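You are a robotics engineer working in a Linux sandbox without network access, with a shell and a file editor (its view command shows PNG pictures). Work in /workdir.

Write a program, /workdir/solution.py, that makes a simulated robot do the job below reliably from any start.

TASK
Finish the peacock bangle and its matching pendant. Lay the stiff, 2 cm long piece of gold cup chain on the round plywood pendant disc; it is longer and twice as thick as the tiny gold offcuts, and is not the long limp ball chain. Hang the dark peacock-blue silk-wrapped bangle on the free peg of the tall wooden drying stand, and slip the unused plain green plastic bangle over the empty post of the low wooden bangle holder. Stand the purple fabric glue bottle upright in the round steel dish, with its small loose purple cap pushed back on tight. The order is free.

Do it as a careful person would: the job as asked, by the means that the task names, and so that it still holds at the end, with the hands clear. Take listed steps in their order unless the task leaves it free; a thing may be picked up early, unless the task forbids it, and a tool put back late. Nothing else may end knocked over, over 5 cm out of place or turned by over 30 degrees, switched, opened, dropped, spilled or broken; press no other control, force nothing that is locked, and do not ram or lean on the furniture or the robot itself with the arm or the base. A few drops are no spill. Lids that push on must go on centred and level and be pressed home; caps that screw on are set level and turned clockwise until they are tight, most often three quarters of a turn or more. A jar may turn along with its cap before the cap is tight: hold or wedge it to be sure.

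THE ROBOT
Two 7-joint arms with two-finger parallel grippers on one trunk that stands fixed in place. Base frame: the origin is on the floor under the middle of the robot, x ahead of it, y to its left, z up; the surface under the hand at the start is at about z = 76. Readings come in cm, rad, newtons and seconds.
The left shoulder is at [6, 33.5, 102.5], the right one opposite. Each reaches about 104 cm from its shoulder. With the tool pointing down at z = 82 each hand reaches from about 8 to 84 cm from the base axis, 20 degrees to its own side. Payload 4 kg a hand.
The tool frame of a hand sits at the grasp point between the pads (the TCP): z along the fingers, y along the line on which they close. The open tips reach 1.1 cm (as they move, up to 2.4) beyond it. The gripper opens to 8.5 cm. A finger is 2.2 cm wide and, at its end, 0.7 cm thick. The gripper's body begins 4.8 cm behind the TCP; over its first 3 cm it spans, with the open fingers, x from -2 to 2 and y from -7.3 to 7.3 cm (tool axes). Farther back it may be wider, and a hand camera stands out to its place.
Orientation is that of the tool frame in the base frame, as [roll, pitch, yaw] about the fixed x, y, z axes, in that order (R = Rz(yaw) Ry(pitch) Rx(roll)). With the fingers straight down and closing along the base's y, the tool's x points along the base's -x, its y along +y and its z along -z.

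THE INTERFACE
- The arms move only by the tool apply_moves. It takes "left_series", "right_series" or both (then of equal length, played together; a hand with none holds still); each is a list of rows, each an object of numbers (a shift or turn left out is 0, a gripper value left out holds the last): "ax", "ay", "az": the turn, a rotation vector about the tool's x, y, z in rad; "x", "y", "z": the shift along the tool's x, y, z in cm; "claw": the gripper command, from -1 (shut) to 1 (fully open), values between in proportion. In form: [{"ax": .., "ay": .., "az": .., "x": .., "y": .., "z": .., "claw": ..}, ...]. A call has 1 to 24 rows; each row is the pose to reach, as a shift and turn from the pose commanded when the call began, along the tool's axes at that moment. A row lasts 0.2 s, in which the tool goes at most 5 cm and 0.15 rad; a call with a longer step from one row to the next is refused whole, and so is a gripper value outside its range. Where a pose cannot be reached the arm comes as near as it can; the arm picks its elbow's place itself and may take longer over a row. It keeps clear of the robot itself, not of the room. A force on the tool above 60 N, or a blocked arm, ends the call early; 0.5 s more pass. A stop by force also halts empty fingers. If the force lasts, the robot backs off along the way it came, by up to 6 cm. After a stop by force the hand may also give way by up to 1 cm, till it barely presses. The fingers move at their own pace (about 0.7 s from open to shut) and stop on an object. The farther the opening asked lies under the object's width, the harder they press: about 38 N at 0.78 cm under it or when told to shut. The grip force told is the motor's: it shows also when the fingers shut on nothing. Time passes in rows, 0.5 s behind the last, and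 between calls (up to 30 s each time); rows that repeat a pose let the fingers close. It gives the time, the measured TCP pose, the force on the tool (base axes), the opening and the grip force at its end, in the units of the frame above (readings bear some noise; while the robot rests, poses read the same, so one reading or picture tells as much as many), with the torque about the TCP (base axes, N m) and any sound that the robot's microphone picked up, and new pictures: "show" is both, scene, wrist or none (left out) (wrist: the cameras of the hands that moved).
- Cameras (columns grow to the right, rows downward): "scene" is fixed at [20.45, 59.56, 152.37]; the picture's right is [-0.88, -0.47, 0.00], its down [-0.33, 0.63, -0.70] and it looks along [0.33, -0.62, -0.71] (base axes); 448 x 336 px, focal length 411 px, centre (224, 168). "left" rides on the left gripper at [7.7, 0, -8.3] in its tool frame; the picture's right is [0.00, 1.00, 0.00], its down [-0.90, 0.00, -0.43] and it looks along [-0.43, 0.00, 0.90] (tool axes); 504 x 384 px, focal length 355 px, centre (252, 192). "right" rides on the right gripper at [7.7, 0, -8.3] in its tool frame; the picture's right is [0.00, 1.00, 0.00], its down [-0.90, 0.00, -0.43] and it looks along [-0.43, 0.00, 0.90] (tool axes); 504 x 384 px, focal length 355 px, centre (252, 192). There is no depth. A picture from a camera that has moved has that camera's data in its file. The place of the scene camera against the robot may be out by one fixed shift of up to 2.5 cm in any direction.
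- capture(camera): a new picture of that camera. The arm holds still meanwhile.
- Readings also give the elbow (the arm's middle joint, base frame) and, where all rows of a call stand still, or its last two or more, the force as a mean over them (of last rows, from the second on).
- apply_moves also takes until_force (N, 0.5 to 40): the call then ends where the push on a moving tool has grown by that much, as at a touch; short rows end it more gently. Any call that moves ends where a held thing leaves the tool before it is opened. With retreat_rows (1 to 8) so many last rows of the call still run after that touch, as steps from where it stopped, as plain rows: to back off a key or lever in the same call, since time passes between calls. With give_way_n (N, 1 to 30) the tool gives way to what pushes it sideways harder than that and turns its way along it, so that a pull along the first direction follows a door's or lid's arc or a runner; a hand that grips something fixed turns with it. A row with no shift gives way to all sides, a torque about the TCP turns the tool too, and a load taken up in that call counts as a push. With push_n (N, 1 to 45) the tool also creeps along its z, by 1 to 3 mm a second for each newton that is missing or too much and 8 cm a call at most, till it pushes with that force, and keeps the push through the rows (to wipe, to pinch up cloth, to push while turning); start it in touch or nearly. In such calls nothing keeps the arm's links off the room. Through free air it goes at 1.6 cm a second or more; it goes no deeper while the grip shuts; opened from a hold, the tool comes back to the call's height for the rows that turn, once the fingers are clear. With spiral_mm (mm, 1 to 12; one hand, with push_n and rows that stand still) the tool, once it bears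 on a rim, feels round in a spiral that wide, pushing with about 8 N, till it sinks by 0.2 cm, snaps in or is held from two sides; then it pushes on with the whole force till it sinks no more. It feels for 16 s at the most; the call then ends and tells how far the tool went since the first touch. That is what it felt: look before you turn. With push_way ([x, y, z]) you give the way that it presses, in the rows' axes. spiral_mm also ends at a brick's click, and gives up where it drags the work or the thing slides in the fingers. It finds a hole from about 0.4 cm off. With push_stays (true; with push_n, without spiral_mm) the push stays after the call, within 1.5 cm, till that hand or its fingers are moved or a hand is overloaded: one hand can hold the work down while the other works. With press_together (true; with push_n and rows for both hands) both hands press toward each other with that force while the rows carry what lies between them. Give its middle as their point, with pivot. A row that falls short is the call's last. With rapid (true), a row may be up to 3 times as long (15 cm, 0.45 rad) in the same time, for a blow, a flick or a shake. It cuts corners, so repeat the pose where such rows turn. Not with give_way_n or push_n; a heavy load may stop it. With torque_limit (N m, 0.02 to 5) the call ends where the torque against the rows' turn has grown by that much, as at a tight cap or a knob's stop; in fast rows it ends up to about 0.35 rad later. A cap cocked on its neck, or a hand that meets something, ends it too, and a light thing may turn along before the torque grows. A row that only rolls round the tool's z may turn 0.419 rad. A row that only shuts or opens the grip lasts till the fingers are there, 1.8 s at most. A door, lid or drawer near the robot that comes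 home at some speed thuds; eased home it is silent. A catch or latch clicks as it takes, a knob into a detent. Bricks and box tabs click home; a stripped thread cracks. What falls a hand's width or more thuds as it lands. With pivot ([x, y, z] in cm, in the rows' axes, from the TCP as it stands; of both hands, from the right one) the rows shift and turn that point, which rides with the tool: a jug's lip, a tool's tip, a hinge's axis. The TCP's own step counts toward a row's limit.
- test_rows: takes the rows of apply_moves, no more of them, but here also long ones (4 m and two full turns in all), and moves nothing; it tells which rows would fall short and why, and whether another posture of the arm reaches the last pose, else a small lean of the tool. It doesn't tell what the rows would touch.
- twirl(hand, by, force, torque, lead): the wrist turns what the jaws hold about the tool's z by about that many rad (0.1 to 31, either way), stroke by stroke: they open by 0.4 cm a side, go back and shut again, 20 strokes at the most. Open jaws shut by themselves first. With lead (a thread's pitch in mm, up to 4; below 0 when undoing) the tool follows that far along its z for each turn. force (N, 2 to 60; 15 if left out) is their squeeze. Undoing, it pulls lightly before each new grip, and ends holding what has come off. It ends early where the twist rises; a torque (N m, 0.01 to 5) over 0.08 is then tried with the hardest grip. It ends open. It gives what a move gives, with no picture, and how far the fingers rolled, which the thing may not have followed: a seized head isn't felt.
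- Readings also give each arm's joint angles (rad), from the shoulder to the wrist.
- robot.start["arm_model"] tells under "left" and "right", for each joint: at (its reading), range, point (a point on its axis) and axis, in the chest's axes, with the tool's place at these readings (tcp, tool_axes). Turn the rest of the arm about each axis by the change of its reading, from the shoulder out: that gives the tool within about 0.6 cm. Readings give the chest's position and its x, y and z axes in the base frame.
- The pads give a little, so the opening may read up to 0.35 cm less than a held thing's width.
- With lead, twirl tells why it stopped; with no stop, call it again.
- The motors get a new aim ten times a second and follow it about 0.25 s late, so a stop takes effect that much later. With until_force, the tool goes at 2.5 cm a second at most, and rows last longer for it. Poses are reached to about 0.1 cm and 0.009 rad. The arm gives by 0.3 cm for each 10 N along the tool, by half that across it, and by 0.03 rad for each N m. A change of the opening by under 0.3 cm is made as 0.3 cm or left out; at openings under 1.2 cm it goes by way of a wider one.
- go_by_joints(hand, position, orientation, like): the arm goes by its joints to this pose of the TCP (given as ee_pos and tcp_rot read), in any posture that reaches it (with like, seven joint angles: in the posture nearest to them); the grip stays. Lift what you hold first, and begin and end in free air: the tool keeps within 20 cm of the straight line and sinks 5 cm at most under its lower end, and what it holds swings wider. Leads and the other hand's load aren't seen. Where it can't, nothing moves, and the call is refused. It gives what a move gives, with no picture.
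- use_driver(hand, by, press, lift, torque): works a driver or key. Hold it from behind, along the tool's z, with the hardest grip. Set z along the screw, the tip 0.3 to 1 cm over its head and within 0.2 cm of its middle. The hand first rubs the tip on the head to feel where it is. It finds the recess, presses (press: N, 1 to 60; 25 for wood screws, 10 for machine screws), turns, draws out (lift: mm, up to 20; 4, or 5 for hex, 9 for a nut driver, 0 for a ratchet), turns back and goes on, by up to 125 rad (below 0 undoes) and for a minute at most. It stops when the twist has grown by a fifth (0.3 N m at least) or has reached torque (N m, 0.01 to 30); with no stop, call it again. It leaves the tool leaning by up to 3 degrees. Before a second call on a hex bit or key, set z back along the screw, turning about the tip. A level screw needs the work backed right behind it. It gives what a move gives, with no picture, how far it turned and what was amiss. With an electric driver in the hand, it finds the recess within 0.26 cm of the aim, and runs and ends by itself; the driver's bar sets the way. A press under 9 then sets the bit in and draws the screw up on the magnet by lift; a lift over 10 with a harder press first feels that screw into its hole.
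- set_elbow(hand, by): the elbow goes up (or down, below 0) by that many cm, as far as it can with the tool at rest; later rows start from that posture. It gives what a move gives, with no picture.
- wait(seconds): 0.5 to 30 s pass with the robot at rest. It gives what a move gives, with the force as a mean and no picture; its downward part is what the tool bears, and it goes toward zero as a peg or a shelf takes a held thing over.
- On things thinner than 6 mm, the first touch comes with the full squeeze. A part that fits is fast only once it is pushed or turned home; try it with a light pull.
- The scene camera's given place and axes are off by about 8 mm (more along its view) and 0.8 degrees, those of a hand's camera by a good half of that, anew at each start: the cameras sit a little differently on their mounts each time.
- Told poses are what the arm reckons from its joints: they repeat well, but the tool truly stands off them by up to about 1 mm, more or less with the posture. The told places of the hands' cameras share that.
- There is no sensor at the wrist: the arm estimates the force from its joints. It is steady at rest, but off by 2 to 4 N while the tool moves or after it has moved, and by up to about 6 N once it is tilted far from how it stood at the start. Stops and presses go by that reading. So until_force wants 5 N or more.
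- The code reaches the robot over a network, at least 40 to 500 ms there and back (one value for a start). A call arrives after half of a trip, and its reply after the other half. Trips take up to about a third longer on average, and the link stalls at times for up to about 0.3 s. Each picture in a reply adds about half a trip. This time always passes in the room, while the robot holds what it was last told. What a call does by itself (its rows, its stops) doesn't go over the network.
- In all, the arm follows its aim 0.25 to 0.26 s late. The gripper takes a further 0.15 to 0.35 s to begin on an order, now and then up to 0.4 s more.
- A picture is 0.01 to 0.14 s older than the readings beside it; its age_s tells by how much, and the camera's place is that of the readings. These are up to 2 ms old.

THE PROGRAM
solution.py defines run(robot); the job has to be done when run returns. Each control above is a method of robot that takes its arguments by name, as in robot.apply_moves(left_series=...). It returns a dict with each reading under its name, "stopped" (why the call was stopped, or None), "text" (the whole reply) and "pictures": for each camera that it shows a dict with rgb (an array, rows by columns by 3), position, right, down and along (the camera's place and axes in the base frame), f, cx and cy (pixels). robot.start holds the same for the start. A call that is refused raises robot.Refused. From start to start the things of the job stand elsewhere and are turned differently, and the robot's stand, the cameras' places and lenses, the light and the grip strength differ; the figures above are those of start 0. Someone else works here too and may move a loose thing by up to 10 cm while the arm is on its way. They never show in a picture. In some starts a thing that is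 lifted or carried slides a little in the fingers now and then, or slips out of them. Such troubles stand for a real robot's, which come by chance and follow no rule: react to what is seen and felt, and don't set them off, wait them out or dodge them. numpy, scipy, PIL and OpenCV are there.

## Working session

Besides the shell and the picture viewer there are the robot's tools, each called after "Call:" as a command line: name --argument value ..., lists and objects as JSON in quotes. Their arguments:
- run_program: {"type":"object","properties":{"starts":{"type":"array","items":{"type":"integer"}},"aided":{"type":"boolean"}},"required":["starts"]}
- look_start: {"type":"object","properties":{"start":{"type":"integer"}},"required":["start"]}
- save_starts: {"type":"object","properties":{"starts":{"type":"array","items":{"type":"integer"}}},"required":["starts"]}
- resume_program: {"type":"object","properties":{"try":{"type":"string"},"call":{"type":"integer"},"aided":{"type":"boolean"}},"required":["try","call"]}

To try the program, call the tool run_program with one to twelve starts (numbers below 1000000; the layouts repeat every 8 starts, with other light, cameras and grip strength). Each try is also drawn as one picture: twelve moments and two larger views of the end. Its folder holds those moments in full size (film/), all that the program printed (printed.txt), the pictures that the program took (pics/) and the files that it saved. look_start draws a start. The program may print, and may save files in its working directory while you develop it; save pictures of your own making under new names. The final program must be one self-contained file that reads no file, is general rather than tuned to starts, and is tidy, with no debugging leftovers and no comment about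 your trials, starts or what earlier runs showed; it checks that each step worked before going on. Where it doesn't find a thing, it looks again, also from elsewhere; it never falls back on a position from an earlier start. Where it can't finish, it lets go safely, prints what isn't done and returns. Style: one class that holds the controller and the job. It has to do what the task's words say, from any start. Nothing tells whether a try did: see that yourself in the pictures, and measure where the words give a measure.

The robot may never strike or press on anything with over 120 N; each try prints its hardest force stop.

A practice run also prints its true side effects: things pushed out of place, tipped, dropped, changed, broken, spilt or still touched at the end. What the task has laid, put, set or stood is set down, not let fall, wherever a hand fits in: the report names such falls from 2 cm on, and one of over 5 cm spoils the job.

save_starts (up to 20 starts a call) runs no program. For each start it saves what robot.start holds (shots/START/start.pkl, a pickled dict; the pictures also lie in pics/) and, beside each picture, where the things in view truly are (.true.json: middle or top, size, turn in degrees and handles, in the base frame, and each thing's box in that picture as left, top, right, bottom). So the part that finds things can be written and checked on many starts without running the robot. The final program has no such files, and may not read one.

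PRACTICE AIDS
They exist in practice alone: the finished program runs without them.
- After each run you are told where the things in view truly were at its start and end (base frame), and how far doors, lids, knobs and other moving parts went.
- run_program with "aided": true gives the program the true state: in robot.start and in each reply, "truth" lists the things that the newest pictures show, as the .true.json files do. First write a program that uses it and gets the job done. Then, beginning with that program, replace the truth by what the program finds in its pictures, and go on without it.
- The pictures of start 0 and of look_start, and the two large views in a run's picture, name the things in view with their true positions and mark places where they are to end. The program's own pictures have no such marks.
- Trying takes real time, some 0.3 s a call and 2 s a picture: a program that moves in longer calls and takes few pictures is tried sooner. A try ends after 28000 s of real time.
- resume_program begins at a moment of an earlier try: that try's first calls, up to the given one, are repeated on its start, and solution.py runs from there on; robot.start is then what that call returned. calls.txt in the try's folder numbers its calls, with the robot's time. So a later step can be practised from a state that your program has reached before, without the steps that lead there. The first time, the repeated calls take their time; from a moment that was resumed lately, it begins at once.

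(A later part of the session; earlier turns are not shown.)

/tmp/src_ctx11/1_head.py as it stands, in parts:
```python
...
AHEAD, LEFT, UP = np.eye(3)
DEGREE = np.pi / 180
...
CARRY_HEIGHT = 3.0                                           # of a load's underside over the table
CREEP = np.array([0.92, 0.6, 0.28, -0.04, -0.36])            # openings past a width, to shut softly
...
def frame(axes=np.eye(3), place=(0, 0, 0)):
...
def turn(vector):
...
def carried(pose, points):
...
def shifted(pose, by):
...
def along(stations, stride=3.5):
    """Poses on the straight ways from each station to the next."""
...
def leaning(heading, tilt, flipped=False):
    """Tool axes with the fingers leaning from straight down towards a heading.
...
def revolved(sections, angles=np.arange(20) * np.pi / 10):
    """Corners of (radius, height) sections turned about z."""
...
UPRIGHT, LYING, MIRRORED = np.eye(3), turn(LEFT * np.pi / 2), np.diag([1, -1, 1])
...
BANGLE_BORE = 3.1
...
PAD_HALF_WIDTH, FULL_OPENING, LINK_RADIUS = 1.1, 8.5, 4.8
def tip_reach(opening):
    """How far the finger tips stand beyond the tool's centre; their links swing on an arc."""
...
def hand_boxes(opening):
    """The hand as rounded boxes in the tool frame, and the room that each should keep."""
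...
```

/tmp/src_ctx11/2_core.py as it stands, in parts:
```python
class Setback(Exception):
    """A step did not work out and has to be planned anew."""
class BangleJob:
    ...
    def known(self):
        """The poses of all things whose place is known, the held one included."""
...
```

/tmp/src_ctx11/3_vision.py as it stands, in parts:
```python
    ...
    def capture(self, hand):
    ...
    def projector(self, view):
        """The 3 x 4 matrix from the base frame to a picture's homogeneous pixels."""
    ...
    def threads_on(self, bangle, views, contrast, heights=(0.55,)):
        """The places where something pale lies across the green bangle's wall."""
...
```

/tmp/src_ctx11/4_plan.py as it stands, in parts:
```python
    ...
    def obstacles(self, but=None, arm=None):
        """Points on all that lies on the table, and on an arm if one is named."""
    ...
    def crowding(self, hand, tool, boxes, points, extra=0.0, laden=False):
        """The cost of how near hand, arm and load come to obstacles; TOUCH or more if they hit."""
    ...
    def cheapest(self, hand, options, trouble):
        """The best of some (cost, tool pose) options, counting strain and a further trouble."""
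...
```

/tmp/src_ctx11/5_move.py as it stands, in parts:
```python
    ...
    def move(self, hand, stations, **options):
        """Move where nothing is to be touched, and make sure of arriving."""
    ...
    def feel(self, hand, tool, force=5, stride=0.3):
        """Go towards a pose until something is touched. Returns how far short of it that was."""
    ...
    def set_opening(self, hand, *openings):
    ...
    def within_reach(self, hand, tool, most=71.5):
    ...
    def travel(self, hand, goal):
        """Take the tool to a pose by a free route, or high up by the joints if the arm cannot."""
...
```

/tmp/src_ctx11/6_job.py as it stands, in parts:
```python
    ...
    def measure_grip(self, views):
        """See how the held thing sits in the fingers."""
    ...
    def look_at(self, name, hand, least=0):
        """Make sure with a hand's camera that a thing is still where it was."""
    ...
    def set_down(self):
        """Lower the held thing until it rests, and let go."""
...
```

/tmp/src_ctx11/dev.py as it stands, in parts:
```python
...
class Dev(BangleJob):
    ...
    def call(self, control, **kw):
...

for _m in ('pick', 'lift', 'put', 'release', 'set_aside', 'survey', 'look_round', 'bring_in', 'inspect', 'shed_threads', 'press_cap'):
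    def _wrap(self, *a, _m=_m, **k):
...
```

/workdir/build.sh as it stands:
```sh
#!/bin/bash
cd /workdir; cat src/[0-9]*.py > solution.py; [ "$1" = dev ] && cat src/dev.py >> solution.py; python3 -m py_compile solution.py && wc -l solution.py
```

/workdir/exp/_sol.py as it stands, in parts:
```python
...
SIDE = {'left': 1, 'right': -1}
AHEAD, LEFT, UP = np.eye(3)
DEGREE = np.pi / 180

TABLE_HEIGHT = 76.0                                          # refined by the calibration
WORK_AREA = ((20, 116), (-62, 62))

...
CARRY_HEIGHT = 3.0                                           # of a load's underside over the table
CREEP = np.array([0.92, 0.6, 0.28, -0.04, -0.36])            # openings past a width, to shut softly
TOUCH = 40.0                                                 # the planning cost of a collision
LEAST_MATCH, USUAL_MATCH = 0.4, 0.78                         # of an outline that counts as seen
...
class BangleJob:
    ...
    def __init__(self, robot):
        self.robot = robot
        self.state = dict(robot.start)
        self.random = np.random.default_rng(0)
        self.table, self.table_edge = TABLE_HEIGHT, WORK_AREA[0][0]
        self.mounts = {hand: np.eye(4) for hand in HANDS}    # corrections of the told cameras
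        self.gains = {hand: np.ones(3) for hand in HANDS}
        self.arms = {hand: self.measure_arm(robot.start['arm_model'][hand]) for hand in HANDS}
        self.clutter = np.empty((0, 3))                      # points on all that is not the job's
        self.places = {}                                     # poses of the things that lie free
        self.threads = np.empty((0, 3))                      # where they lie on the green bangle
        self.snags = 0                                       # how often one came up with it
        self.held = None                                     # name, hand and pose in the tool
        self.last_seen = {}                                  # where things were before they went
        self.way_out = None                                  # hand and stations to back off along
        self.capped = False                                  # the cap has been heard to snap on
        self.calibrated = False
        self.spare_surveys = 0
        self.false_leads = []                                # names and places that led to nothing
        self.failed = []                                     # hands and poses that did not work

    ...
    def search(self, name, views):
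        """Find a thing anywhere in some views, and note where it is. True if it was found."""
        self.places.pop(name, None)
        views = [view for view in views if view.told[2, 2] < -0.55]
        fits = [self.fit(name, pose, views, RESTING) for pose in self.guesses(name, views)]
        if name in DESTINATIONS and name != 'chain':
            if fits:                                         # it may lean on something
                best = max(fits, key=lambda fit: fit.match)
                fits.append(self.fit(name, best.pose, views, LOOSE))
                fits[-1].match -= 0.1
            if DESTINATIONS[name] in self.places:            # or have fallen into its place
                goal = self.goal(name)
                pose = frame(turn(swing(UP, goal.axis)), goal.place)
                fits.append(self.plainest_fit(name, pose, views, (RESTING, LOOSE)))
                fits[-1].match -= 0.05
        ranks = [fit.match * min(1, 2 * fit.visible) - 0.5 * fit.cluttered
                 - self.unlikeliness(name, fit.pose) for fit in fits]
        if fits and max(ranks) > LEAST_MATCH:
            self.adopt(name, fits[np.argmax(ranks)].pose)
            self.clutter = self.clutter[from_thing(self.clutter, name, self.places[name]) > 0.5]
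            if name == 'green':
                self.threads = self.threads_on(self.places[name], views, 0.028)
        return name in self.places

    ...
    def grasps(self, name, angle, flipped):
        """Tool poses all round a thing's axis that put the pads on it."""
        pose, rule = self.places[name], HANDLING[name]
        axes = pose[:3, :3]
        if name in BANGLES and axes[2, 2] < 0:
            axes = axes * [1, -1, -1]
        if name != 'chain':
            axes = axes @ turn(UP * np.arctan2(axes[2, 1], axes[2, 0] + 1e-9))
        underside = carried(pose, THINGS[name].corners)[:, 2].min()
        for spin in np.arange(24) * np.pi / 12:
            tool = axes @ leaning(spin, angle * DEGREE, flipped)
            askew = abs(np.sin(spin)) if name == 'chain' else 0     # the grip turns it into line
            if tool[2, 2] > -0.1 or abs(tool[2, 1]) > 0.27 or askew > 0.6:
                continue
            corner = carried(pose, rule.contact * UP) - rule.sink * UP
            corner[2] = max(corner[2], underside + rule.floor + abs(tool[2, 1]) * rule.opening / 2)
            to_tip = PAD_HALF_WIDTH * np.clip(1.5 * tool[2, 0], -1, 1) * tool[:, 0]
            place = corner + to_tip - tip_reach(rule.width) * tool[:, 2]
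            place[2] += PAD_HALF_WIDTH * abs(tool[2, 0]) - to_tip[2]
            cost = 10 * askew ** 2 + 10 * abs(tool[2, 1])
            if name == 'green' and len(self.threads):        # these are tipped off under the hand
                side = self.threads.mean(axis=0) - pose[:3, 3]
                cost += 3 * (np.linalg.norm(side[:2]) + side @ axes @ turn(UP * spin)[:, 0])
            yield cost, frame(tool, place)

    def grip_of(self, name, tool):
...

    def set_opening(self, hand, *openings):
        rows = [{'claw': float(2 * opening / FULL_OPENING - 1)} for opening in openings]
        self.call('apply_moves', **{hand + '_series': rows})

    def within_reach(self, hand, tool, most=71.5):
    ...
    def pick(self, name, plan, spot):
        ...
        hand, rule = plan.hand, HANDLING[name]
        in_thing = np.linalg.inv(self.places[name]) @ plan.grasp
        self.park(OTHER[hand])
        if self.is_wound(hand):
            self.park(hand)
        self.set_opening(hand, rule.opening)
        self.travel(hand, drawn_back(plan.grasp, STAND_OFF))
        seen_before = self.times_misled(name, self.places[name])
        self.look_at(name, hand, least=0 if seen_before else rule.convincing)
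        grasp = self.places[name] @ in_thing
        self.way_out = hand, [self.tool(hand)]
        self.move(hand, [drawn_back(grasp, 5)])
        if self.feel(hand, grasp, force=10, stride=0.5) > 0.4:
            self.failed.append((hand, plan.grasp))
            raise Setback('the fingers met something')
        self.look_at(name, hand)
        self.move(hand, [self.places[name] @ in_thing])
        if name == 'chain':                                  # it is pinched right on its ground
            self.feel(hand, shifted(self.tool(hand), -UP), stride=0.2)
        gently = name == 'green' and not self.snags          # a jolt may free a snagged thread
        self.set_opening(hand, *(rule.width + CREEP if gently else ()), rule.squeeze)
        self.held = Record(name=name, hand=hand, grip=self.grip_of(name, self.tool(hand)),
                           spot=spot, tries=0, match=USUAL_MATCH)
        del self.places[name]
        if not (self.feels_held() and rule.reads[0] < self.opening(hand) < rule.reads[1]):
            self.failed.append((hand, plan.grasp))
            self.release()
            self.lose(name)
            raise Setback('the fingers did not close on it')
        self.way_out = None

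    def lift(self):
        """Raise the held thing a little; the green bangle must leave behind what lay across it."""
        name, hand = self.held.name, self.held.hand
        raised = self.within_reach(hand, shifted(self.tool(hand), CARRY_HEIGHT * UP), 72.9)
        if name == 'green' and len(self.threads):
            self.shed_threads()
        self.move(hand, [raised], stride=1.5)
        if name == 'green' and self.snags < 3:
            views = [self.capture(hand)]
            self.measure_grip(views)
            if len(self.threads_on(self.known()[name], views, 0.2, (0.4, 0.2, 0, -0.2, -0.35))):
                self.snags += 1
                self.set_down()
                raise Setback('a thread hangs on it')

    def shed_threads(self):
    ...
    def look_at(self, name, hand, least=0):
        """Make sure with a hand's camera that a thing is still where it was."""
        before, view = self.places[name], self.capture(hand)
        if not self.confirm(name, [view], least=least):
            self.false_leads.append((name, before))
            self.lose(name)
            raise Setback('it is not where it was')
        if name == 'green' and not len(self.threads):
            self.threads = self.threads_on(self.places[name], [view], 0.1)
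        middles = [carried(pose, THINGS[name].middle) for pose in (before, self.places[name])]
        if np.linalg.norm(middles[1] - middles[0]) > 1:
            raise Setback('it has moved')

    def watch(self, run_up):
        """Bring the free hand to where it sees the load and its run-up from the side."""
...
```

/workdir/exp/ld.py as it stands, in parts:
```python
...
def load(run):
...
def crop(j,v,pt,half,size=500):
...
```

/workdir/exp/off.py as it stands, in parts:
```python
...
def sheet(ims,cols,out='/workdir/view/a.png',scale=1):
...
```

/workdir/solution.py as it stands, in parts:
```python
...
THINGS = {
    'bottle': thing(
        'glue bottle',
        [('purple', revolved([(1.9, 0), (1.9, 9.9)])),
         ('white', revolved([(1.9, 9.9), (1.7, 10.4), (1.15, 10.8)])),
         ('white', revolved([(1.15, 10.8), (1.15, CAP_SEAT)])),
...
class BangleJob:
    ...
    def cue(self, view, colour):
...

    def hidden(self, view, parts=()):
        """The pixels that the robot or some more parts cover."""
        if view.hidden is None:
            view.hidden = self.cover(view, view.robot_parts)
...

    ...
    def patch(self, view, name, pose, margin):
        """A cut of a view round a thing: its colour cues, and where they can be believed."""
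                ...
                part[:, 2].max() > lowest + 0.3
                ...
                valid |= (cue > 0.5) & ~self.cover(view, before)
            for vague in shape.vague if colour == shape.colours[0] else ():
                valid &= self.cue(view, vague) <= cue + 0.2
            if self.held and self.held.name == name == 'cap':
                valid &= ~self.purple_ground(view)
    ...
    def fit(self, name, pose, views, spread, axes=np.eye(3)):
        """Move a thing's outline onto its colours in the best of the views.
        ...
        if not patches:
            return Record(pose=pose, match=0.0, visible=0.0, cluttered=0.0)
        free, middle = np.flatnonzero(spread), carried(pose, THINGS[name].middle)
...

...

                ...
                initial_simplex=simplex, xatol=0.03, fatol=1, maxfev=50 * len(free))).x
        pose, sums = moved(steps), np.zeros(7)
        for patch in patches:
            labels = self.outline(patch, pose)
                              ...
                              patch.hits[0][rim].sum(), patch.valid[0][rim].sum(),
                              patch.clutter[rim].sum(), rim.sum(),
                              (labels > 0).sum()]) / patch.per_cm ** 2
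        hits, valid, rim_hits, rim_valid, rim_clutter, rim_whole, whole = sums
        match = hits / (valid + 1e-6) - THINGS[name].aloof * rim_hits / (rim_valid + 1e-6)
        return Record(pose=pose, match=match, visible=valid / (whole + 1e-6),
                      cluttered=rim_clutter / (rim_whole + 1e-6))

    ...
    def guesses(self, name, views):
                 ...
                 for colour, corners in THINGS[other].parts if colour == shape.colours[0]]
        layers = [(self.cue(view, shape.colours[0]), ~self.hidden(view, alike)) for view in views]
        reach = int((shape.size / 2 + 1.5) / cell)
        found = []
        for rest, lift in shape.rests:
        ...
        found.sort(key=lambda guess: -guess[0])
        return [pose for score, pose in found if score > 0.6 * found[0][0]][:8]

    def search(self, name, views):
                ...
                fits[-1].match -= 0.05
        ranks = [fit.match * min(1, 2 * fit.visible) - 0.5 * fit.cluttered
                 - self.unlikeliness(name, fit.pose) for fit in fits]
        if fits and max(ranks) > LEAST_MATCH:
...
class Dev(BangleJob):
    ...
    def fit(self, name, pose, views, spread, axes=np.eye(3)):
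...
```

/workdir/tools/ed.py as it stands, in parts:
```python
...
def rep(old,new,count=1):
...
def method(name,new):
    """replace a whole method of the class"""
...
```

View /workdir/view/a.png

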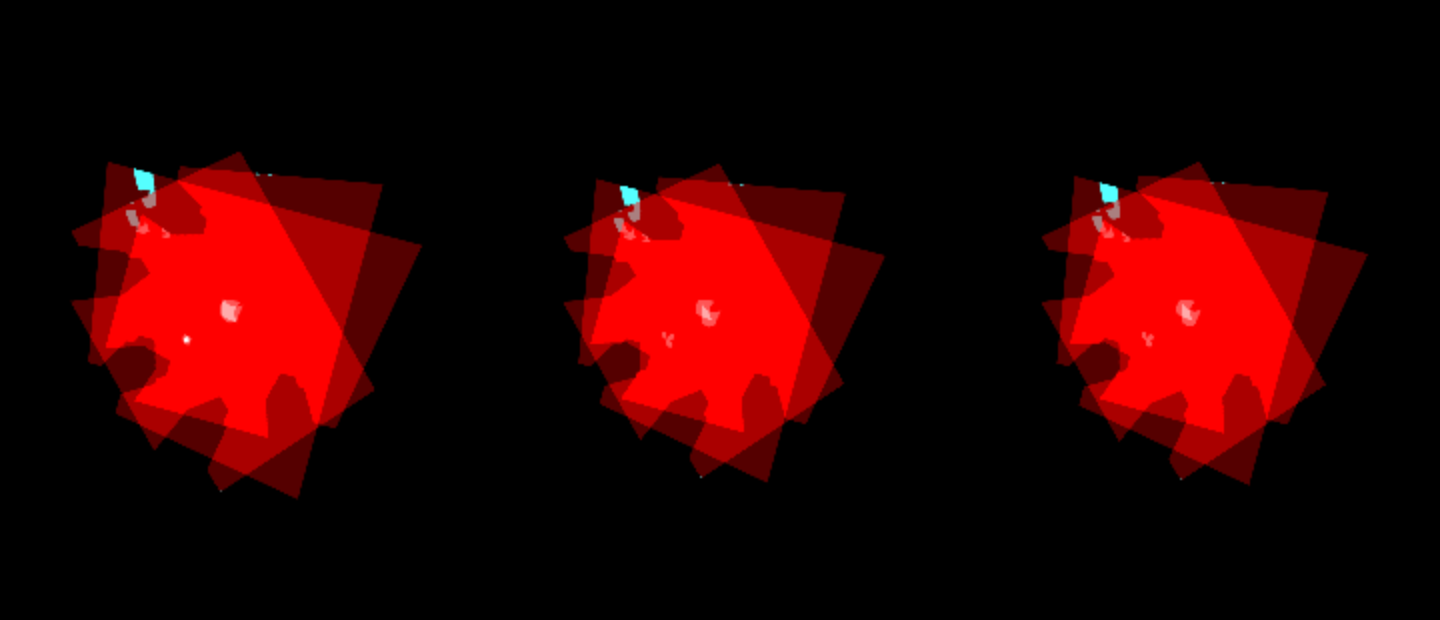

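```bash
cd /workdir; cat exp/off.py; cp solution.py /tmp/old_solution.py; python3 - <<'E'
import sys; sys.path.insert(0,'tools')
from ed import *
rep('''    def hidden(self, view, parts=()):
''','''    def is_plain(self, view, name):
        """The pixels that tell for or against a thing's main colour."""
        main = self.cue(view, THINGS[name].colours[0])
        return np.all([self.cue(view, colour) <= main + 0.2 for colour in THINGS[name].vague], axis=0)

    def hidden(self, view, parts=()):
''')
rep('''            for vague in shape.vague if colour == shape.colours[0] else ():
                valid &= self.cue(view, vague) <= cue + 0.2
''','''            if colour == shape.colours[0]:
                valid &= self.telling(view, name)
''')
method('is_plain','''
    def telling(self, view, name):
        """The pixels that count for or against a thing's main colour."""
        shape = THINGS[name]
        main = self.cue(view, shape.colours[0])
        return np.all([self.cue(view, colour) <= main + 0.2 for colour in shape.vague], axis=0)
''')
rep('''        layers = [(self.cue(view, shape.colours[0]), ~self.hidden(view, alike)) for view in views]
''','''        layers = [(self.cue(view, shape.colours[0]),
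                   self.telling(view, name) & ~self.hidden(view, alike)) for view in views]
''')
rep('''if score > 0.6 * found[0][0]][:8]''','''if score > 0.5 * found[0][0]][:10]''')
rep('''            return Record(pose=pose, match=0.0, visible=0.0, cluttered=0.0)''','''            return Record(pose=pose, match=0.0, visible=0.0, coloured=0.0, cluttered=0.0)''')
rep('''np.zeros(7)
        for patch''','''np.zeros(8)
        for patch''')
rep('''                              patch.clutter[rim].sum(), rim.sum(),
                              (labels > 0).sum()]) / patch.per_cm ** 2
        hits, valid, rim_hits, rim_valid, rim_clutter, rim_whole, whole = sums
''','''                              patch.clutter[rim].sum(), rim.sum(), patch.hits[0][labels == 1].sum(),
                              (labels > 0).sum()]) / patch.per_cm ** 2
        hits, valid, rim_hits, rim_valid, rim_clutter, rim_whole, main_hits, whole = sums
''')
rep('''        return Record(pose=pose, match=match, visible=valid / (whole + 1e-6),
                      cluttered=rim_clutter / (rim_whole + 1e-6))''','''        return Record(pose=pose, match=match, visible=valid / (whole + 1e-6),
                      coloured=main_hits / (whole + 1e-6), cluttered=rim_clutter / (rim_whole + 1e-6))''')
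rep('''        ranks = [fit.match * min(1, 2 * fit.visible) - 0.5 * fit.cluttered
''','''        ranks = [fit.match * min(1, 2 * fit.visible, 8 * fit.coloured) - 0.5 * fit.cluttered
''')
E
./build.sh dev; cd exp; python3 p1.py; ls -d ../runs/0[4-6]*start* | wc -l;  ls -d ../runs/0[4-6]* | tr '\n' ' '
```

```text
"""offline harness: build a BangleJob from a logged run"""
import sys,pickle,time,glob,numpy as np,cv2,types
np.set_printoptions(precision=2,suppress=True,linewidth=170)
import os
src=''.join(open(f).read() for f in sorted(glob.glob('/workdir/src/[0-9]*.py')))
if open('/workdir/exp/_sol.py').read()!=src: open('/workdir/exp/_sol.py','w').write(src)
sys.path.insert(0,'/workdir/exp')
from _sol import *
import _sol as S
def job_from(path):
    L=pickle.load(open(path,'rb')); j=BangleJob(types.SimpleNamespace(start=L['start']))
    V=[j.as_view(h,L['start']['pictures'][h]) for h in HANDS]
    return j,V+more(j,path)
def more(j,path):
    V=[]
    for d in pickle.load(open(path,'rb'))['log']:
        if d['cam']=='scene' or d['tag']: continue
        j.state.update({k:v for k,v in d.items() if k not in('pic','cam','tag')}); V.append(j.as_view(d['cam'],d['pic'])); V[-1].state=dict(j.state)
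    return V
def overlay(j,v,parts,im=None,col=(0,255,255)):
    im=v.rgb[...,::-1].copy() if im is None else im
    m=j.cover(v,parts).astype(np.uint8); cs,_=cv2.findContours(m,cv2.RETR_LIST,cv2.CHAIN_APPROX_NONE); cv2.drawContours(im,cs,-1,col,1); return im
def sheet(ims,cols,out='/workdir/view/a.png',scale=1):
    ims=list(ims)+[np.zeros_like(ims[0])]*(-len(ims)%cols)
    im=np.vstack([np.hstack(ims[i:i+cols]) for i in range(0,len(ims),cols)])
    cv2.imwrite(out,cv2.resize(im,None,fx=scale,fy=scale,interpolation=cv2.INTER_AREA))
1784 solution.py
[145, 149, 152]
dict_keys(['cap', 'green', 'peacock', 'stand', 'holder', 'dish', 'disc', 'chain'])
[65.6  0.4 83.3] [0. 0. 1.] -> [66.05 -0.15 83.3 ] m0.97 v0.97 c0.00
[ 49.6 -23.2  83.3] [0. 0. 1.] -> [ 49.6 -23.2  83.3] m0.00 v0.00 c0.00
[ 49.6 -22.8  77.9] [-0.26 -0.97  0.  ] -> [ 50.42 -23.    77.9 ] m0.00 v0.00 c0.00
[ 49.6 -22.8  77.9] [0.26 0.97 0.  ] -> [ 49.6 -22.8  77.9] m0.00 v0.00 c0.00
[ 50.8  -21.2   81.48] [-0.45 -0.78  0.42] -> [ 50.8  -21.2   81.48] m0.00 v0.00 c0.00
[ 50.8  -21.2   81.48] [0.45 0.78 0.42] -> [ 50.8  -21.2   81.48] m0.00 v0.00 c0.00
[66.8 -3.6 77.9] [ 0.26 -0.97  0.  ] -> [67.02 -3.52 77.9 ] m0.22 v0.72 c0.12
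[66.8 -3.6 77.9] [-0.26  0.97  0.  ] -> [65.9 -1.7 77.9] m0.17 v0.80 c0.25
[64.8  4.  77.9] [ 0.26 -0.97  0.  ] -> [65.45  1.89 77.9 ] m0.21 v0.91 c0.18
[64.8  4.  77.9] [-0.26  0.97  0.  ] -> [65.07  3.29 77.9 ] m0.19 v0.77 c0.13
true [66.06 -0.16 83.3 ] 0.9687436700134178 0.970509313013914 0.0025160402870323
 true1 0.966204405408707 0.9748426718336858 0.0024268051106770905
 true1 0.957371015034356 0.9755242694700348 0.00047357325528566975
 true1 0.9949894895151684 0.9999999123396217 0.001056363218748522
goal [ 92.34 -10.54  84.  ] [0. 0. 1.] 0.0 0.10010802557957528 0.03787645369088011
goal [90.06 -7.02 83.68] [-0.5   0.45  0.74] 0.9252214146770565 0.9056603207808117 0.03308661283846877
57
../runs/040_start43 ../runs/041_start43 ../runs/042_start41 ../runs/042_start42 ../runs/042_start45 ../runs/042_start48 ../runs/042_start49 ../runs/042_start50 ../runs/042_start51 ../runs/042_start52 ../runs/043_start49 ../runs/043_start50 ../runs/043_start52 ../runs/043_start53 ../runs/044_start53 ../runs/045_start53 ../runs/046_start53 ../runs/047_start53 ../runs/048_start53 ../runs/049_start53 ../runs/050_start53 ../runs/051_start53 ../runs/052_start54 ../runs/052_start55 ../runs/052_start56 ../runs/052_start57 ../runs/052_start58 ../runs/052_start59 ../runs/052_start60 ../runs/052_start61 ../runs/053_start61 ../runs/054_start60 ../runs/055_start59 ../runs/056_start59 ../runs/057_start62 ../runs/057_start63 ../runs/057_start64 ../runs/057_start65 ../runs/057_start66 ../runs/057_start67 ../runs/057_start68 ../runs/057_start69 ../runs/058_start66 ../runs/059_start67 ../runs/060_start70 ../runs/060_start71 ../runs/060_start72 ../runs/060_start73 ../runs/060_start74 ../runs/060_start75 ../runs/060_start76 ../runs/060_start77 ../runs/061_start72 ../runs/062_start72 ../runs/063_start72 ../runs/064_start72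 ../runs/065_start72 
```

```bash
cd /workdir/exp; cat > q3.py <<'E'
from ld import *
D=pickle.load(open('/tmp/hover.pkl','rb')); j=load('060_start72')
def spikes(v,P,sections):
    wall=carried(P,revolved(sections,np.arange(240)*np.pi/120))
    seen=carried(j.projector(v),wall); px=(seen[:,1::-1]/seen[:,2:]).T.reshape(2,len(sections),-1)
    image=cv2.GaussianBlur(v.rgb,(0,0),0.6)+10.0
    pale=map_coordinates(image[...,0]/image[...,1],px,order=1)
    hid=map_coordinates(j.hidden(v),px,order=0,cval=1)
    return np.where(hid,0,pale-median_filter(pale,(1,21),mode='wrap'))
for run,r,n,v,P,m,t in D:
    j.mounts=m; P=frame(UPRIGHT,P[:3,3])
    s=spikes(v,P,[(3.18,0.55),(3.75,0),(3.9,-0.15),(4.05,-0.3),(4.2,-0.45)]); top=s[0]
    reach=maximum_filter1d(s[1:],13,axis=1,mode='wrap').sum(0)
    a=np.arange(240)*1.5
    out=[]
    for th in (0.05,0.06,0.07):
        b=np.where(top>th,reach,-1).argmax(); out.append('%5.1f'%a[b] if top[b]>th else ' none')
    e=np.r_[0:85,130:240]
    print(run[:3],run[-2:],r,v.hand[0],'top L%.2f R%.2f else%.2f'%(top[90:101].max(),top[110:121].max(),top[e].max()),'reach L%.2f R%.2f else%.2f'%(reach[95],reach[115],reach[e].max()),*out)
E
python3 q3.py
```

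```text
030 32 0 r top L0.20 R0.16 else0.02 reach L0.09 R0.05 else0.12 144.0 144.0 142.5
030 33 0 r top L0.16 R0.13 else0.02 reach L0.07 R0.06 else0.13 144.0 141.0 141.0
030 34 0 r top L0.19 R0.12 else0.03 reach L0.11 R0.06 else0.16 141.0 141.0 141.0
030 35 0 r top L0.13 R0.15 else0.03 reach L0.08 R0.06 else0.15 141.0 141.0 141.0
030 36 0 r top L0.15 R0.18 else0.02 reach L0.07 R0.07 else0.13 142.5 142.5 142.5
030 37 0 r top L0.20 R0.14 else0.03 reach L0.09 R0.05 else0.11 141.0 141.0 141.0
030 38 0 r top L0.20 R0.18 else0.02 reach L0.09 R0.05 else0.18 141.0 141.0 141.0
030 39 0 r top L0.18 R0.20 else0.02 reach L0.09 R0.08 else0.15 139.5 139.5 139.5
036 40 0 r top L0.21 R0.16 else0.03 reach L0.09 R0.07 else0.16 141.0 141.0 141.0
036 41 0 r top L0.17 R0.11 else0.03 reach L0.08 R0.06 else0.15 139.5 139.5 139.5
036 42 1 r top L0.03 R0.04 else0.22 reach L0.10 R0.09 else0.74  51.0  52.5  52.5
036 42 2 r top L0.02 R0.02 else0.06 reach L0.11 R0.06 else0.44  31.5  31.5  none
036 43 0 r top L0.17 R0.13 else0.03 reach L0.06 R0.06 else0.13 142.5 142.5 142.5
036 44 0 r top L0.19 R0.18 else0.03 reach L0.09 R0.06 else0.13 142.5 142.5 142.5
036 44 1 r top L0.01 R0.00 else0.07 reach L0.09 R0.07 else0.12 115.5 115.5  none
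036 45 0 r top L0.16 R0.17 else0.03 reach L0.09 R0.04 else0.14 141.0 141.0 141.0
036 46 0 r top L0.17 R0.06 else0.03 reach L0.09 R0.07 else0.12 141.0 141.0 141.0
036 47 0 r top L0.21 R0.19 else0.03 reach L0.12 R0.07 else0.14 142.5 142.5 142.5
037 40 0 r top L0.18 R0.08 else0.03 reach L0.09 R0.08 else0.15 141.0 141.0 141.0
037 43 0 r top L0.15 R0.18 else0.03 reach L0.08 R0.06 else0.13 142.5 142.5 142.5
038 40 0 r top L0.16 R0.18 else0.03 reach L0.06 R0.06 else0.15 139.5 139.5 141.0
038 43 0 r top L0.14 R0.14 else0.02 reach L0.09 R0.07 else0.16 141.0 141.0 141.0
042 41 0 r top L0.20 R0.07 else0.03 reach L0.07 R0.06 else0.13 139.5 139.5 141.0
042 42 0 r top L0.20 R0.21 else0.03 reach L0.10 R0.08 else0.14 142.5 142.5 142.5
042 45 0 r top L0.19 R0.18 else0.03 reach L0.09 R0.05 else0.13 139.5 141.0 141.0
042 48 0 r top L0.21 R0.09 else0.04 reach L0.08 R0.04 else0.12 144.0 139.5 139.5
042 48 1 r top L0.01 R0.02 else0.04 reach L0.06 R0.08 else0.20  none  none  none
042 49 0 r top L0.18 R0.12 else0.02 reach L0.07 R0.05 else0.12 142.5 142.5 142.5
042 50 0 r top L0.21 R0.12 else0.03 reach L0.08 R0.06 else0.14 144.0 144.0 144.0
042 51 0 r top L0.19 R0.23 else0.04 reach L0.08 R0.05 else0.12 142.5 142.5 142.5
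042 52 0 r top L0.19 R0.11 else0.03 reach L0.10 R0.07 else0.12 141.0 141.0 141.0
043 49 0 r top L0.16 R0.19 else0.02 reach L0.08 R0.07 else0.14 142.5 142.5 142.5
043 50 0 r top L0.22 R0.18 else0.04 reach L0.07 R0.06 else0.13 139.5 139.5 139.5
043 52 0 r top L0.06 R0.08 else0.04 reach L0.10 R0.06 else0.15 141.0 141.0 175.5
043 53 0 r top L0.19 R0.18 else0.02 reach L0.07 R0.06 else0.13 142.5 142.5 142.5
052 54 0 r top L0.19 R0.18 else0.03 reach L0.07 R0.04 else0.13 144.0 144.0 141.0
052 55 0 r top L0.19 R0.20 else0.04 reach L0.11 R0.05 else0.12 142.5 142.5 142.5
052 56 0 r top L0.21 R0.20 else0.02 reach L0.06 R0.06 else0.12 144.0 144.0 144.0
052 57 0 r top L0.20 R0.19 else0.03 reach L0.08 R0.07 else0.11 139.5 139.5 139.5
052 58 0 r top L0.20 R0.22 else0.03 reach L0.08 R0.06 else0.13 141.0 141.0 141.0
052 59 0 r top L0.22 R0.21 else0.03 reach L0.08 R0.05 else0.16 139.5 141.0 141.0
052 59 1 r top L0.23 R0.01 else0.04 reach L0.09 R0.05 else0.16 133.5 133.5 133.5
052 60 0 r top L0.13 R0.15 else0.03 reach L0.07 R0.10 else0.13 142.5 142.5 142.5
052 61 0 l top L0.03 R0.00 else0.06 reach L0.13 R0.10 else0.13 303.0 303.0  none
052 61 1 r top L0.01 R0.01 else0.05 reach L0.08 R0.15 else0.90  none  none  none
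054 60 0 r top L0.02 R0.03 else0.04 reach L0.06 R0.09 else0.17  none  none  none
057 62 0 r top L0.19 R0.18 else0.02 reach L0.07 R0.06 else0.14 144.0 144.0 144.0
057 63 1 r top L0.00 R0.01 else0.05 reach L0.09 R0.05 else0.11  none  none  none
057 64 0 r top L0.18 R0.18 else0.03 reach L0.08 R0.06 else0.15 142.5 142.5 142.5
057 65 0 r top L0.24 R0.20 else0.02 reach L0.08 R0.06 else0.13 144.0 142.5 142.5
057 66 0 r top L0.19 R0.19 else0.04 reach L0.09 R0.07 else0.12 141.0 141.0 141.0
057 67 1 r top L0.00 R0.02 else0.05 reach L0.07 R0.06 else0.18 285.0  none  none
057 68 0 r top L0.20 R0.18 else0.04 reach L0.08 R0.05 else0.10 142.5 142.5 142.5
057 68 1 r top L0.00 R0.22 else0.04 reach L0.12 R0.07 else0.11 166.5 166.5 166.5
057 68 2 r top L0.02 R0.00 else0.06 reach L0.06 R0.05 else0.12 294.0 294.0  none
057 68 3 r top L0.01 R0.01 else0.06 reach L0.06 R0.07 else0.11 118.5  none  none
057 69 0 r top L0.18 R0.17 else0.03 reach L0.11 R0.06 else0.18 141.0 141.0 141.0
060 70 0 r top L0.17 R0.18 else0.02 reach L0.11 R0.07 else0.11 142.5 142.5 142.5
060 71 0 r top L0.19 R0.16 else0.04 reach L0.06 R0.07 else0.14 172.5 172.5 172.5
060 72 0 r top L0.21 R0.21 else0.03 reach L0.08 R0.04 else0.11 139.5 141.0 141.0
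060 72 1 l top L0.03 R0.02 else0.04 reach L0.04 R0.06 else0.14  none  none  none
060 73 0 r top L0.18 R0.23 else0.03 reach L0.08 R0.06 else0.11 139.5 139.5 139.5
060 74 0 r top L0.18 R0.21 else0.03 reach L0.06 R0.05 else0.18 144.0 144.0 141.0
060 75 0 r top L0.21 R0.20 else0.04 reach L0.07 R0.05 else0.11 142.5 142.5 142.5
060 76 0 r top L0.18 R0.20 else0.03 reach L0.09 R0.04 else0.12 139.5 139.5 141.0
060 77 0 r top L0.00 R0.02 else0.05 reach L0.07 R0.06 else0.37  30.0  none  none
060 77 1 r top L0.01 R0.02 else0.06 reach L0.08 R0.06 else0.51  36.0 355.5  none
```

```bash
cd /workdir/exp; cat > q4.py <<'E'
from ld import *
D=pickle.load(open('/tmp/hover.pkl','rb')); j=load('060_start72'); ims=[]
for run,r,n,v,P,m,t in D:
    if (run[-2:],r) in (('71',0),('60',0),('70',0),('68',1),('59',1),('36',0)) or run=='043_start52':
        j.mounts=m; c=P[:3,3]
        im=crop(j,v,c+3.6*turn(UP*155*DEGREE)[:,0],2.8,380); im=np.clip(im*1.6,0,255).astype(np.uint8)
        cv2.putText(im,run+' %d'%r,(5,20),0,0.6,(0,255,255),2); ims.append(im)
sheet(ims,4)
E
python3 q4.py
```

```text
(no output)
```

View /workdir/view/a.png

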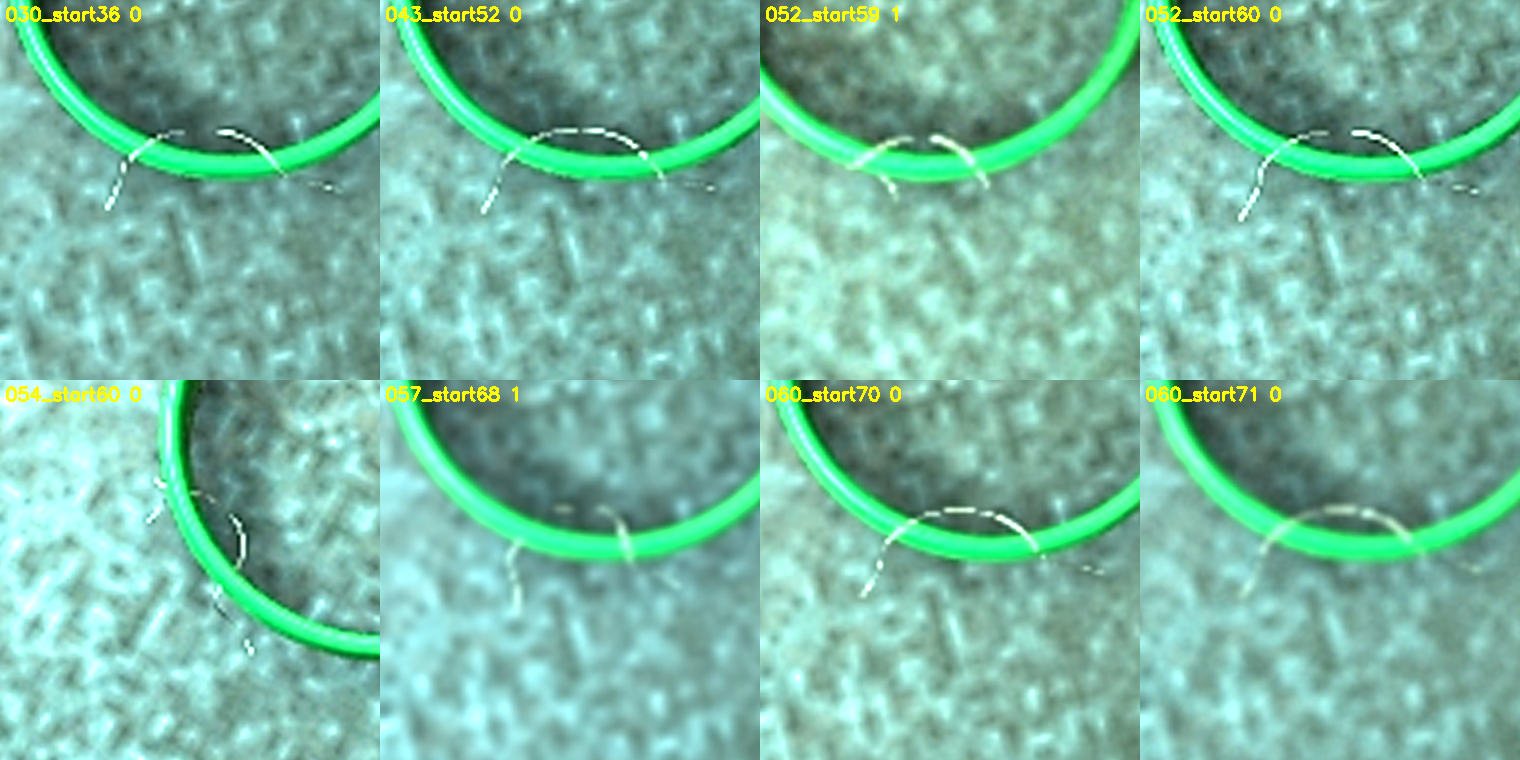

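```bash
cd /workdir/exp; cat > q5.py <<'E'
from ld import *
D=pickle.load(open('/tmp/hover.pkl','rb')); j=load('060_start72')
def spikes(v,P,sections,f,blur):
    wall=carried(P,revolved(sections,np.arange(240)*np.pi/120))
    seen=carried(j.projector(v),wall); px=(seen[:,1::-1]/seen[:,2:]).T.reshape(2,len(sections),-1)
    image=cv2.GaussianBlur(v.rgb,(0,0),blur)+10.0
    pale=map_coordinates(f(image),px,order=1)
    return pale-median_filter(pale,(1,21),mode='wrap')
F={'R/G':lambda i:i[...,0]/i[...,1],'R/B':lambda i:i[...,0]/i[...,2],'R/GB':lambda i:2*i[...,0]/(i[...,1]+i[...,2]),'R':lambda i:np.log(i[...,0])/3}
S={'a':[(3.75,0),(3.9,-0.15),(4.05,-0.3),(4.2,-0.45)],'b':[(3.9,-0.15),(4.05,-0.3),(4.2,-0.45),(4.3,-0.55)],'c':[(3.8,0),(3.9,0),(4,0),(4.1,0)],'d':[(4,-.3),(4.1,-.3),(4.2,-.3),(4.3,-.3)]}
for fn,f in F.items():
  for sn,sec in S.items():
    L=[];R=[];E=[]
    for run,r,n,v,P,m,t in D:
        j.mounts=m; P=frame(UPRIGHT,P[:3,3])
        top=spikes(v,P,[(3.18,0.55)],F['R/G'],0.6)[0]
        if r or top[90:101].max()<0.055 or top[110:121].max()<0.055: continue
        reach=maximum_filter1d(spikes(v,P,sec,f,0.6),13,axis=1,mode='wrap').sum(0)
        L.append(reach[90:101][top[90:101]>0.055].max()); R.append(reach[110:121][top[110:121]>0.055].max())
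    L,R=np.array(L),np.array(R); d=L-R
    print(fn,sn,len(L),'L%.2f R%.2f  d/sd %.1f  wrong %d'%(L.mean(),R.mean(),d.mean()/d.std(),(d<0).sum()))
E
python3 q5.py
```

```text
R/G a 51 L0.08 R0.05  d/sd 2.0  wrong 1
R/G b 51 L0.10 R0.05  d/sd 2.0  wrong 1
R/G c 51 L0.09 R0.05  d/sd 2.0  wrong 0
R/G d 51 L0.08 R0.05  d/sd 1.2  wrong 5
R/B a 51 L0.16 R0.10  d/sd 2.1  wrong 0
R/B b 51 L0.17 R0.09  d/sd 3.9  wrong 0
R/B c 51 L0.16 R0.09  d/sd 3.0  wrong 1
R/B d 51 L0.15 R0.08  d/sd 3.0  wrong 0
R/GB a 51 L0.12 R0.07  d/sd 2.3  wrong 0
R/GB b 51 L0.13 R0.06  d/sd 2.9  wrong 0
R/GB c 51 L0.12 R0.06  d/sd 2.9  wrong 1
R/GB d 51 L0.11 R0.06  d/sd 2.1  wrong 0
R a 51 L0.23 R0.18  d/sd 2.0  wrong 0
R b 51 L0.24 R0.15  d/sd 3.3  wrong 0
R c 51 L0.25 R0.18  d/sd 1.8  wrong 1
R d 51 L0.23 R0.17  d/sd 1.7  wrong 0
```

```bash
cd /workdir; python3 - <<'E'
import sys; sys.path.insert(0,'tools')
from ed import *
method('threads_on','''
    def pale_streaks(self, view, circles, ground):
        """How much paler than round about it is along (radius, height) circles of the green bangle.

        ground is the picture's channel that is strong in what the circles are seen against.
        """
        pose = self.known()['green']
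        points = carried(pose, revolved(np.multiply(circles, [1, np.sign(pose[2, 2])]), BEARINGS))
        seen = carried(self.projector(view), points)
        pixels = (seen[:, 1::-1] / seen[:, 2:]).T.reshape(2, len(circles), -1)
        image = cv2.GaussianBlur(view.rgb, (0, 0), 0.6) + 10.0
        pale = map_coordinates(image[..., RED] / image[..., ground], pixels, order=1)
        hidden = map_coordinates(self.hidden(view), pixels, order=0, cval=1)
        return np.where(hidden, 0, pale - median_filter(pale, (1, 21), mode='wrap'))

    def thread_end(self, view):
        """The way from the green bangle's middle to the longest end of a thread on it, or None."""
        crossed = self.pale_streaks(view, [(BANGLE_BORE + 0.08, 0.55)], GREEN)[0] > 0.06
        beside = self.pale_streaks(view, np.linspace((3.9, -0.15), (4.3, -0.55), 4), BLUE)
        length = maximum_filter1d(beside, 13, mode='wrap').sum(axis=0)
        ways = revolved([(1, 0)], BEARINGS) @ self.places['green'][:3, :3].T
        for tried in self.plucked[-1:]:
            length -= ways @ tried > 0.98
        return ways[crossed][length[crossed].argmax()] if crossed.any() else None
''')
rep('''            if name == 'green':
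                self.threads = self.threads_on(self.places[name], views, 0.028)
''','')
rep('''            cost = 10 * askew ** 2 + 10 * abs(tool[2, 1])
            if name == 'green' and len(self.threads):        # these are tipped off under the hand
                side = self.threads.mean(axis=0) - pose[:3, 3]
                cost += 3 * (np.linalg.norm(side[:2]) + side @ axes @ turn(UP * spin)[:, 0])
            yield cost, frame(tool, place)
''','''            yield 10 * askew ** 2 + 10 * abs(tool[2, 1]), frame(tool, place)
''')
rep('''        self.threads = np.empty((0, 3))                      # where they lie on the green bangle
        self.snags = 0                                       # how often one came up with it
''','''        self.plucked = []                                    # sides of the green bangle so cleared
        self.snags = 0                                       # how often a thread came up with it
''')
rep('''CREEP = np.array([0.92, 0.6, 0.28, -0.04, -0.36])            # openings past a width, to shut softly
''','')
rep('''AHEAD, LEFT, UP = np.eye(3)
DEGREE = np.pi / 180
''','''AHEAD, LEFT, UP = np.eye(3)
RED, GREEN, BLUE = range(3)
DEGREE = np.pi / 180
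BEARINGS = np.arange(0, 360, 1.5) * DEGREE
''')
rep('''        gently = name == 'green' and not self.snags          # a jolt may free a snagged thread
        self.set_opening(hand, *(rule.width + CREEP if gently else ()), rule.squeeze)
''','''        self.set_opening(hand, rule.squeeze)
''')
rep('''    def set_opening(self, hand, *openings):
        rows = [{'claw': float(2 * opening / FULL_OPENING - 1)} for opening in openings]
        self.call('apply_moves', **{hand + '_series': rows})
''','''    def set_opening(self, hand, opening):
        self.call('apply_moves', **{hand + '_series': [{'claw': 2 * opening / FULL_OPENING - 1}]})
''')
rep('''        self.look_at(name, hand, least=0 if seen_before else rule.convincing)
''','''        view = self.look_at(name, hand, least=0 if seen_before else rule.convincing)
        if name == 'green' and len(self.plucked) < 4:
            self.pluck_thread(hand, self.thread_end(view))
''')
rep('''        if name == 'green' and not len(self.threads):
            self.threads = self.threads_on(self.places[name], [view], 0.1)
''','')
rep('''            raise Setback('it has moved')
''','''            raise Setback('it has moved')
        return view
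''')
rep('''        """Make sure with a hand's camera that a thing is still where it was."""''','''        """Make sure with a hand's camera that a thing is still where it was. Returns the view."""''')
method('lift','''
    def lift(self):
        """Raise the held thing a little; the green bangle must not take a thread along."""
        name, hand = self.held.name, self.held.hand
        raised = self.within_reach(hand, shifted(self.tool(hand), CARRY_HEIGHT * UP), 72.9)
        self.move(hand, [raised], stride=1.5)
        if name == 'green' and self.snags < 3:
            view = self.capture(hand)
            self.measure_grip([view])
            wall = [(BANGLE_BORE + 0.08, height) for height in (0.4, 0.2, 0, -0.2, -0.35)]
            if self.pale_streaks(view, wall, GREEN).max() > 0.2:
                self.snags += 1
                self.set_down()
                raise Setback('a thread hangs on it')
''')
method('shed_threads','''
    def pluck_thread(self, hand, out):
        """Pinch the end of a thread beside the green bangle, and lay it just clear of it."""
        if out is None:
            return
        self.plucked.append(out)
        end = self.places['green'][:3, 3] + (3.6 + PAD_HALF_WIDTH) * out
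        end[2] = self.table + 0.2
        points, boxes = self.obstacles(but='green'), hand_boxes(2.5)
        options = [(0, frame(leaning(np.arctan2(-out[1], -out[0]), 0, flipped),
                             end + tip_reach(0) * UP)) for flipped in (False, True)]
        tool = self.cheapest(hand, options, lambda pose: self.crowding(hand, pose, boxes, points)).tool
        if tool is None:
            return
        self.set_opening(hand, 2.5)
        self.travel(hand, shifted(tool, 4 * UP))
        self.way_out = hand, [shifted(tool, 6 * UP + out)]
        self.feel(hand, tool)
        self.set_opening(hand, 0)
        self.move(hand, [shifted(tool, up * UP + far * out)
                         for up, far in ((1.5, 0.5), (1.5, 2.5), (0.2, 2.5))], stride=0.7)
        self.set_opening(hand, 2.5)
        self.clutter = np.concatenate([self.clutter, end + np.outer(np.arange(4), out)])
        raise Setback('a thread lay across it')
''')
E
sed -i "s/'shed_threads'/'pluck_thread'/" src/dev.py; ./build.sh dev; awk 'length>100{print FILENAME": "FNR}' src/[0-9]*.py
```

```text
1791 solution.py
src/3_vision.py: 246
src/6_job.py: 158
```

```bash
cd /workdir; python3 - <<'E'
import sys; sys.path.insert(0,'tools')
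from ed import *
rep('''            self.pluck_thread(hand, self.thread_end(view))
''','''            self.pluck_thread(hand, view)
''')
method('pluck_thread','''
    def pluck_thread(self, hand, view):
        """If a thread lies across the green bangle, pinch its end and lay it just clear of it."""
        out, opening = self.thread_end(view), 2.5
        if out is None:
            return
        end = self.places['green'][:3, 3] + (3.6 + PAD_HALF_WIDTH) * out
        end[2] = self.table + 0.2
        heading, place = np.arctan2(-out[1], -out[0]), end + tip_reach(0) * UP
        points, boxes = self.obstacles(but='green'), hand_boxes(opening)
        tool = self.cheapest(hand, [(0, frame(leaning(heading, 0, flipped), place))
                                    for flipped in (False, True)],
                             lambda pose: self.crowding(hand, pose, boxes, points)).tool
        if tool is None:
            return
        self.plucked.append(out)
        self.set_opening(hand, opening)
        self.travel(hand, shifted(tool, 4 * UP))
        self.way_out = hand, [shifted(tool, 6 * UP + out)]
        self.feel(hand, tool)
        self.set_opening(hand, 0)
        self.move(hand, [shifted(tool, up * UP + far * out)
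                         for up, far in ((1.5, 0.5), (1.5, 2.5), (0.2, 2.5))], stride=0.7)
        self.set_opening(hand, opening)
        self.clutter = np.concatenate([self.clutter, end + 2 * out + revolved([(2, 0)])])
        raise Setback('a thread had to be laid aside first')
''')
rep('''        return Record(pose=pose, match=match, visible=valid / (whole + 1e-6),
                      coloured=main_hits / (whole + 1e-6), cluttered=rim_clutter / (rim_whole + 1e-6))''','''        return Record(pose=pose, match=match, cluttered=rim_clutter / (rim_whole + 1e-6),
                      visible=valid / (whole + 1e-6), coloured=main_hits / (whole + 1e-6))''')
rep('''        self.plucked = []                                    # sides of the green bangle so cleared
''','''        self.plucked = []                                    # ways in which threads were pulled off
''')
rep('''        self.snags = 0                                       # how often a thread came up with it
''','''        self.snags = 0                                       # how often one came up with its bangle
''')
E
./build.sh dev; awk 'length>100{print FILENAME": "FNR}' src/[0-9]*.py; cat > exp/q6.py <<'E'
from ld import *
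D=pickle.load(open('/tmp/hover.pkl','rb')); j=load('060_start72'); j.held=None; o=[]
for run,r,n,v,P,m,t in D:
    j.mounts=m; j.places={'green':P}
    w=j.thread_end(v); o.append('%s/%d:%s'%(run[-2:],r,'-' if w is None else '%.0f'%np.degrees(np.arctan2(w[1],w[0]))))
print(' '.join(o))
E
cd exp; python3 q6.py
```

```text
1793 solution.py
32/0:144 33/0:142 34/0:142 35/0:142 36/0:142 37/0:142 38/0:144 39/0:144 40/0:144 41/0:142 42/1:- 42/2:32 43/0:142 44/0:142 44/1:115 45/0:142 46/0:142 47/0:142 40/0:144 43/0:142 40/0:142 43/0:142 41/0:142 42/0:142 45/0:142 48/0:142 48/1:- 49/0:142 50/0:144 51/0:142 52/0:142 49/0:142 50/0:144 52/0:141 53/0:144 54/0:144 55/0:142 56/0:144 57/0:144 58/0:144 59/0:144 59/1:158 60/0:142 61/0:-57 61/1:- 60/0:- 62/0:144 63/1:- 64/0:142 65/0:142 66/0:142 67/1:- 68/0:142 68/1:166 68/2:-66 68/3:- 69/0:142 70/0:144 71/0:144 72/0:142 72/1:- 73/0:142 74/0:144 75/0:142 76/0:144 77/0:- 77/1:-4
```

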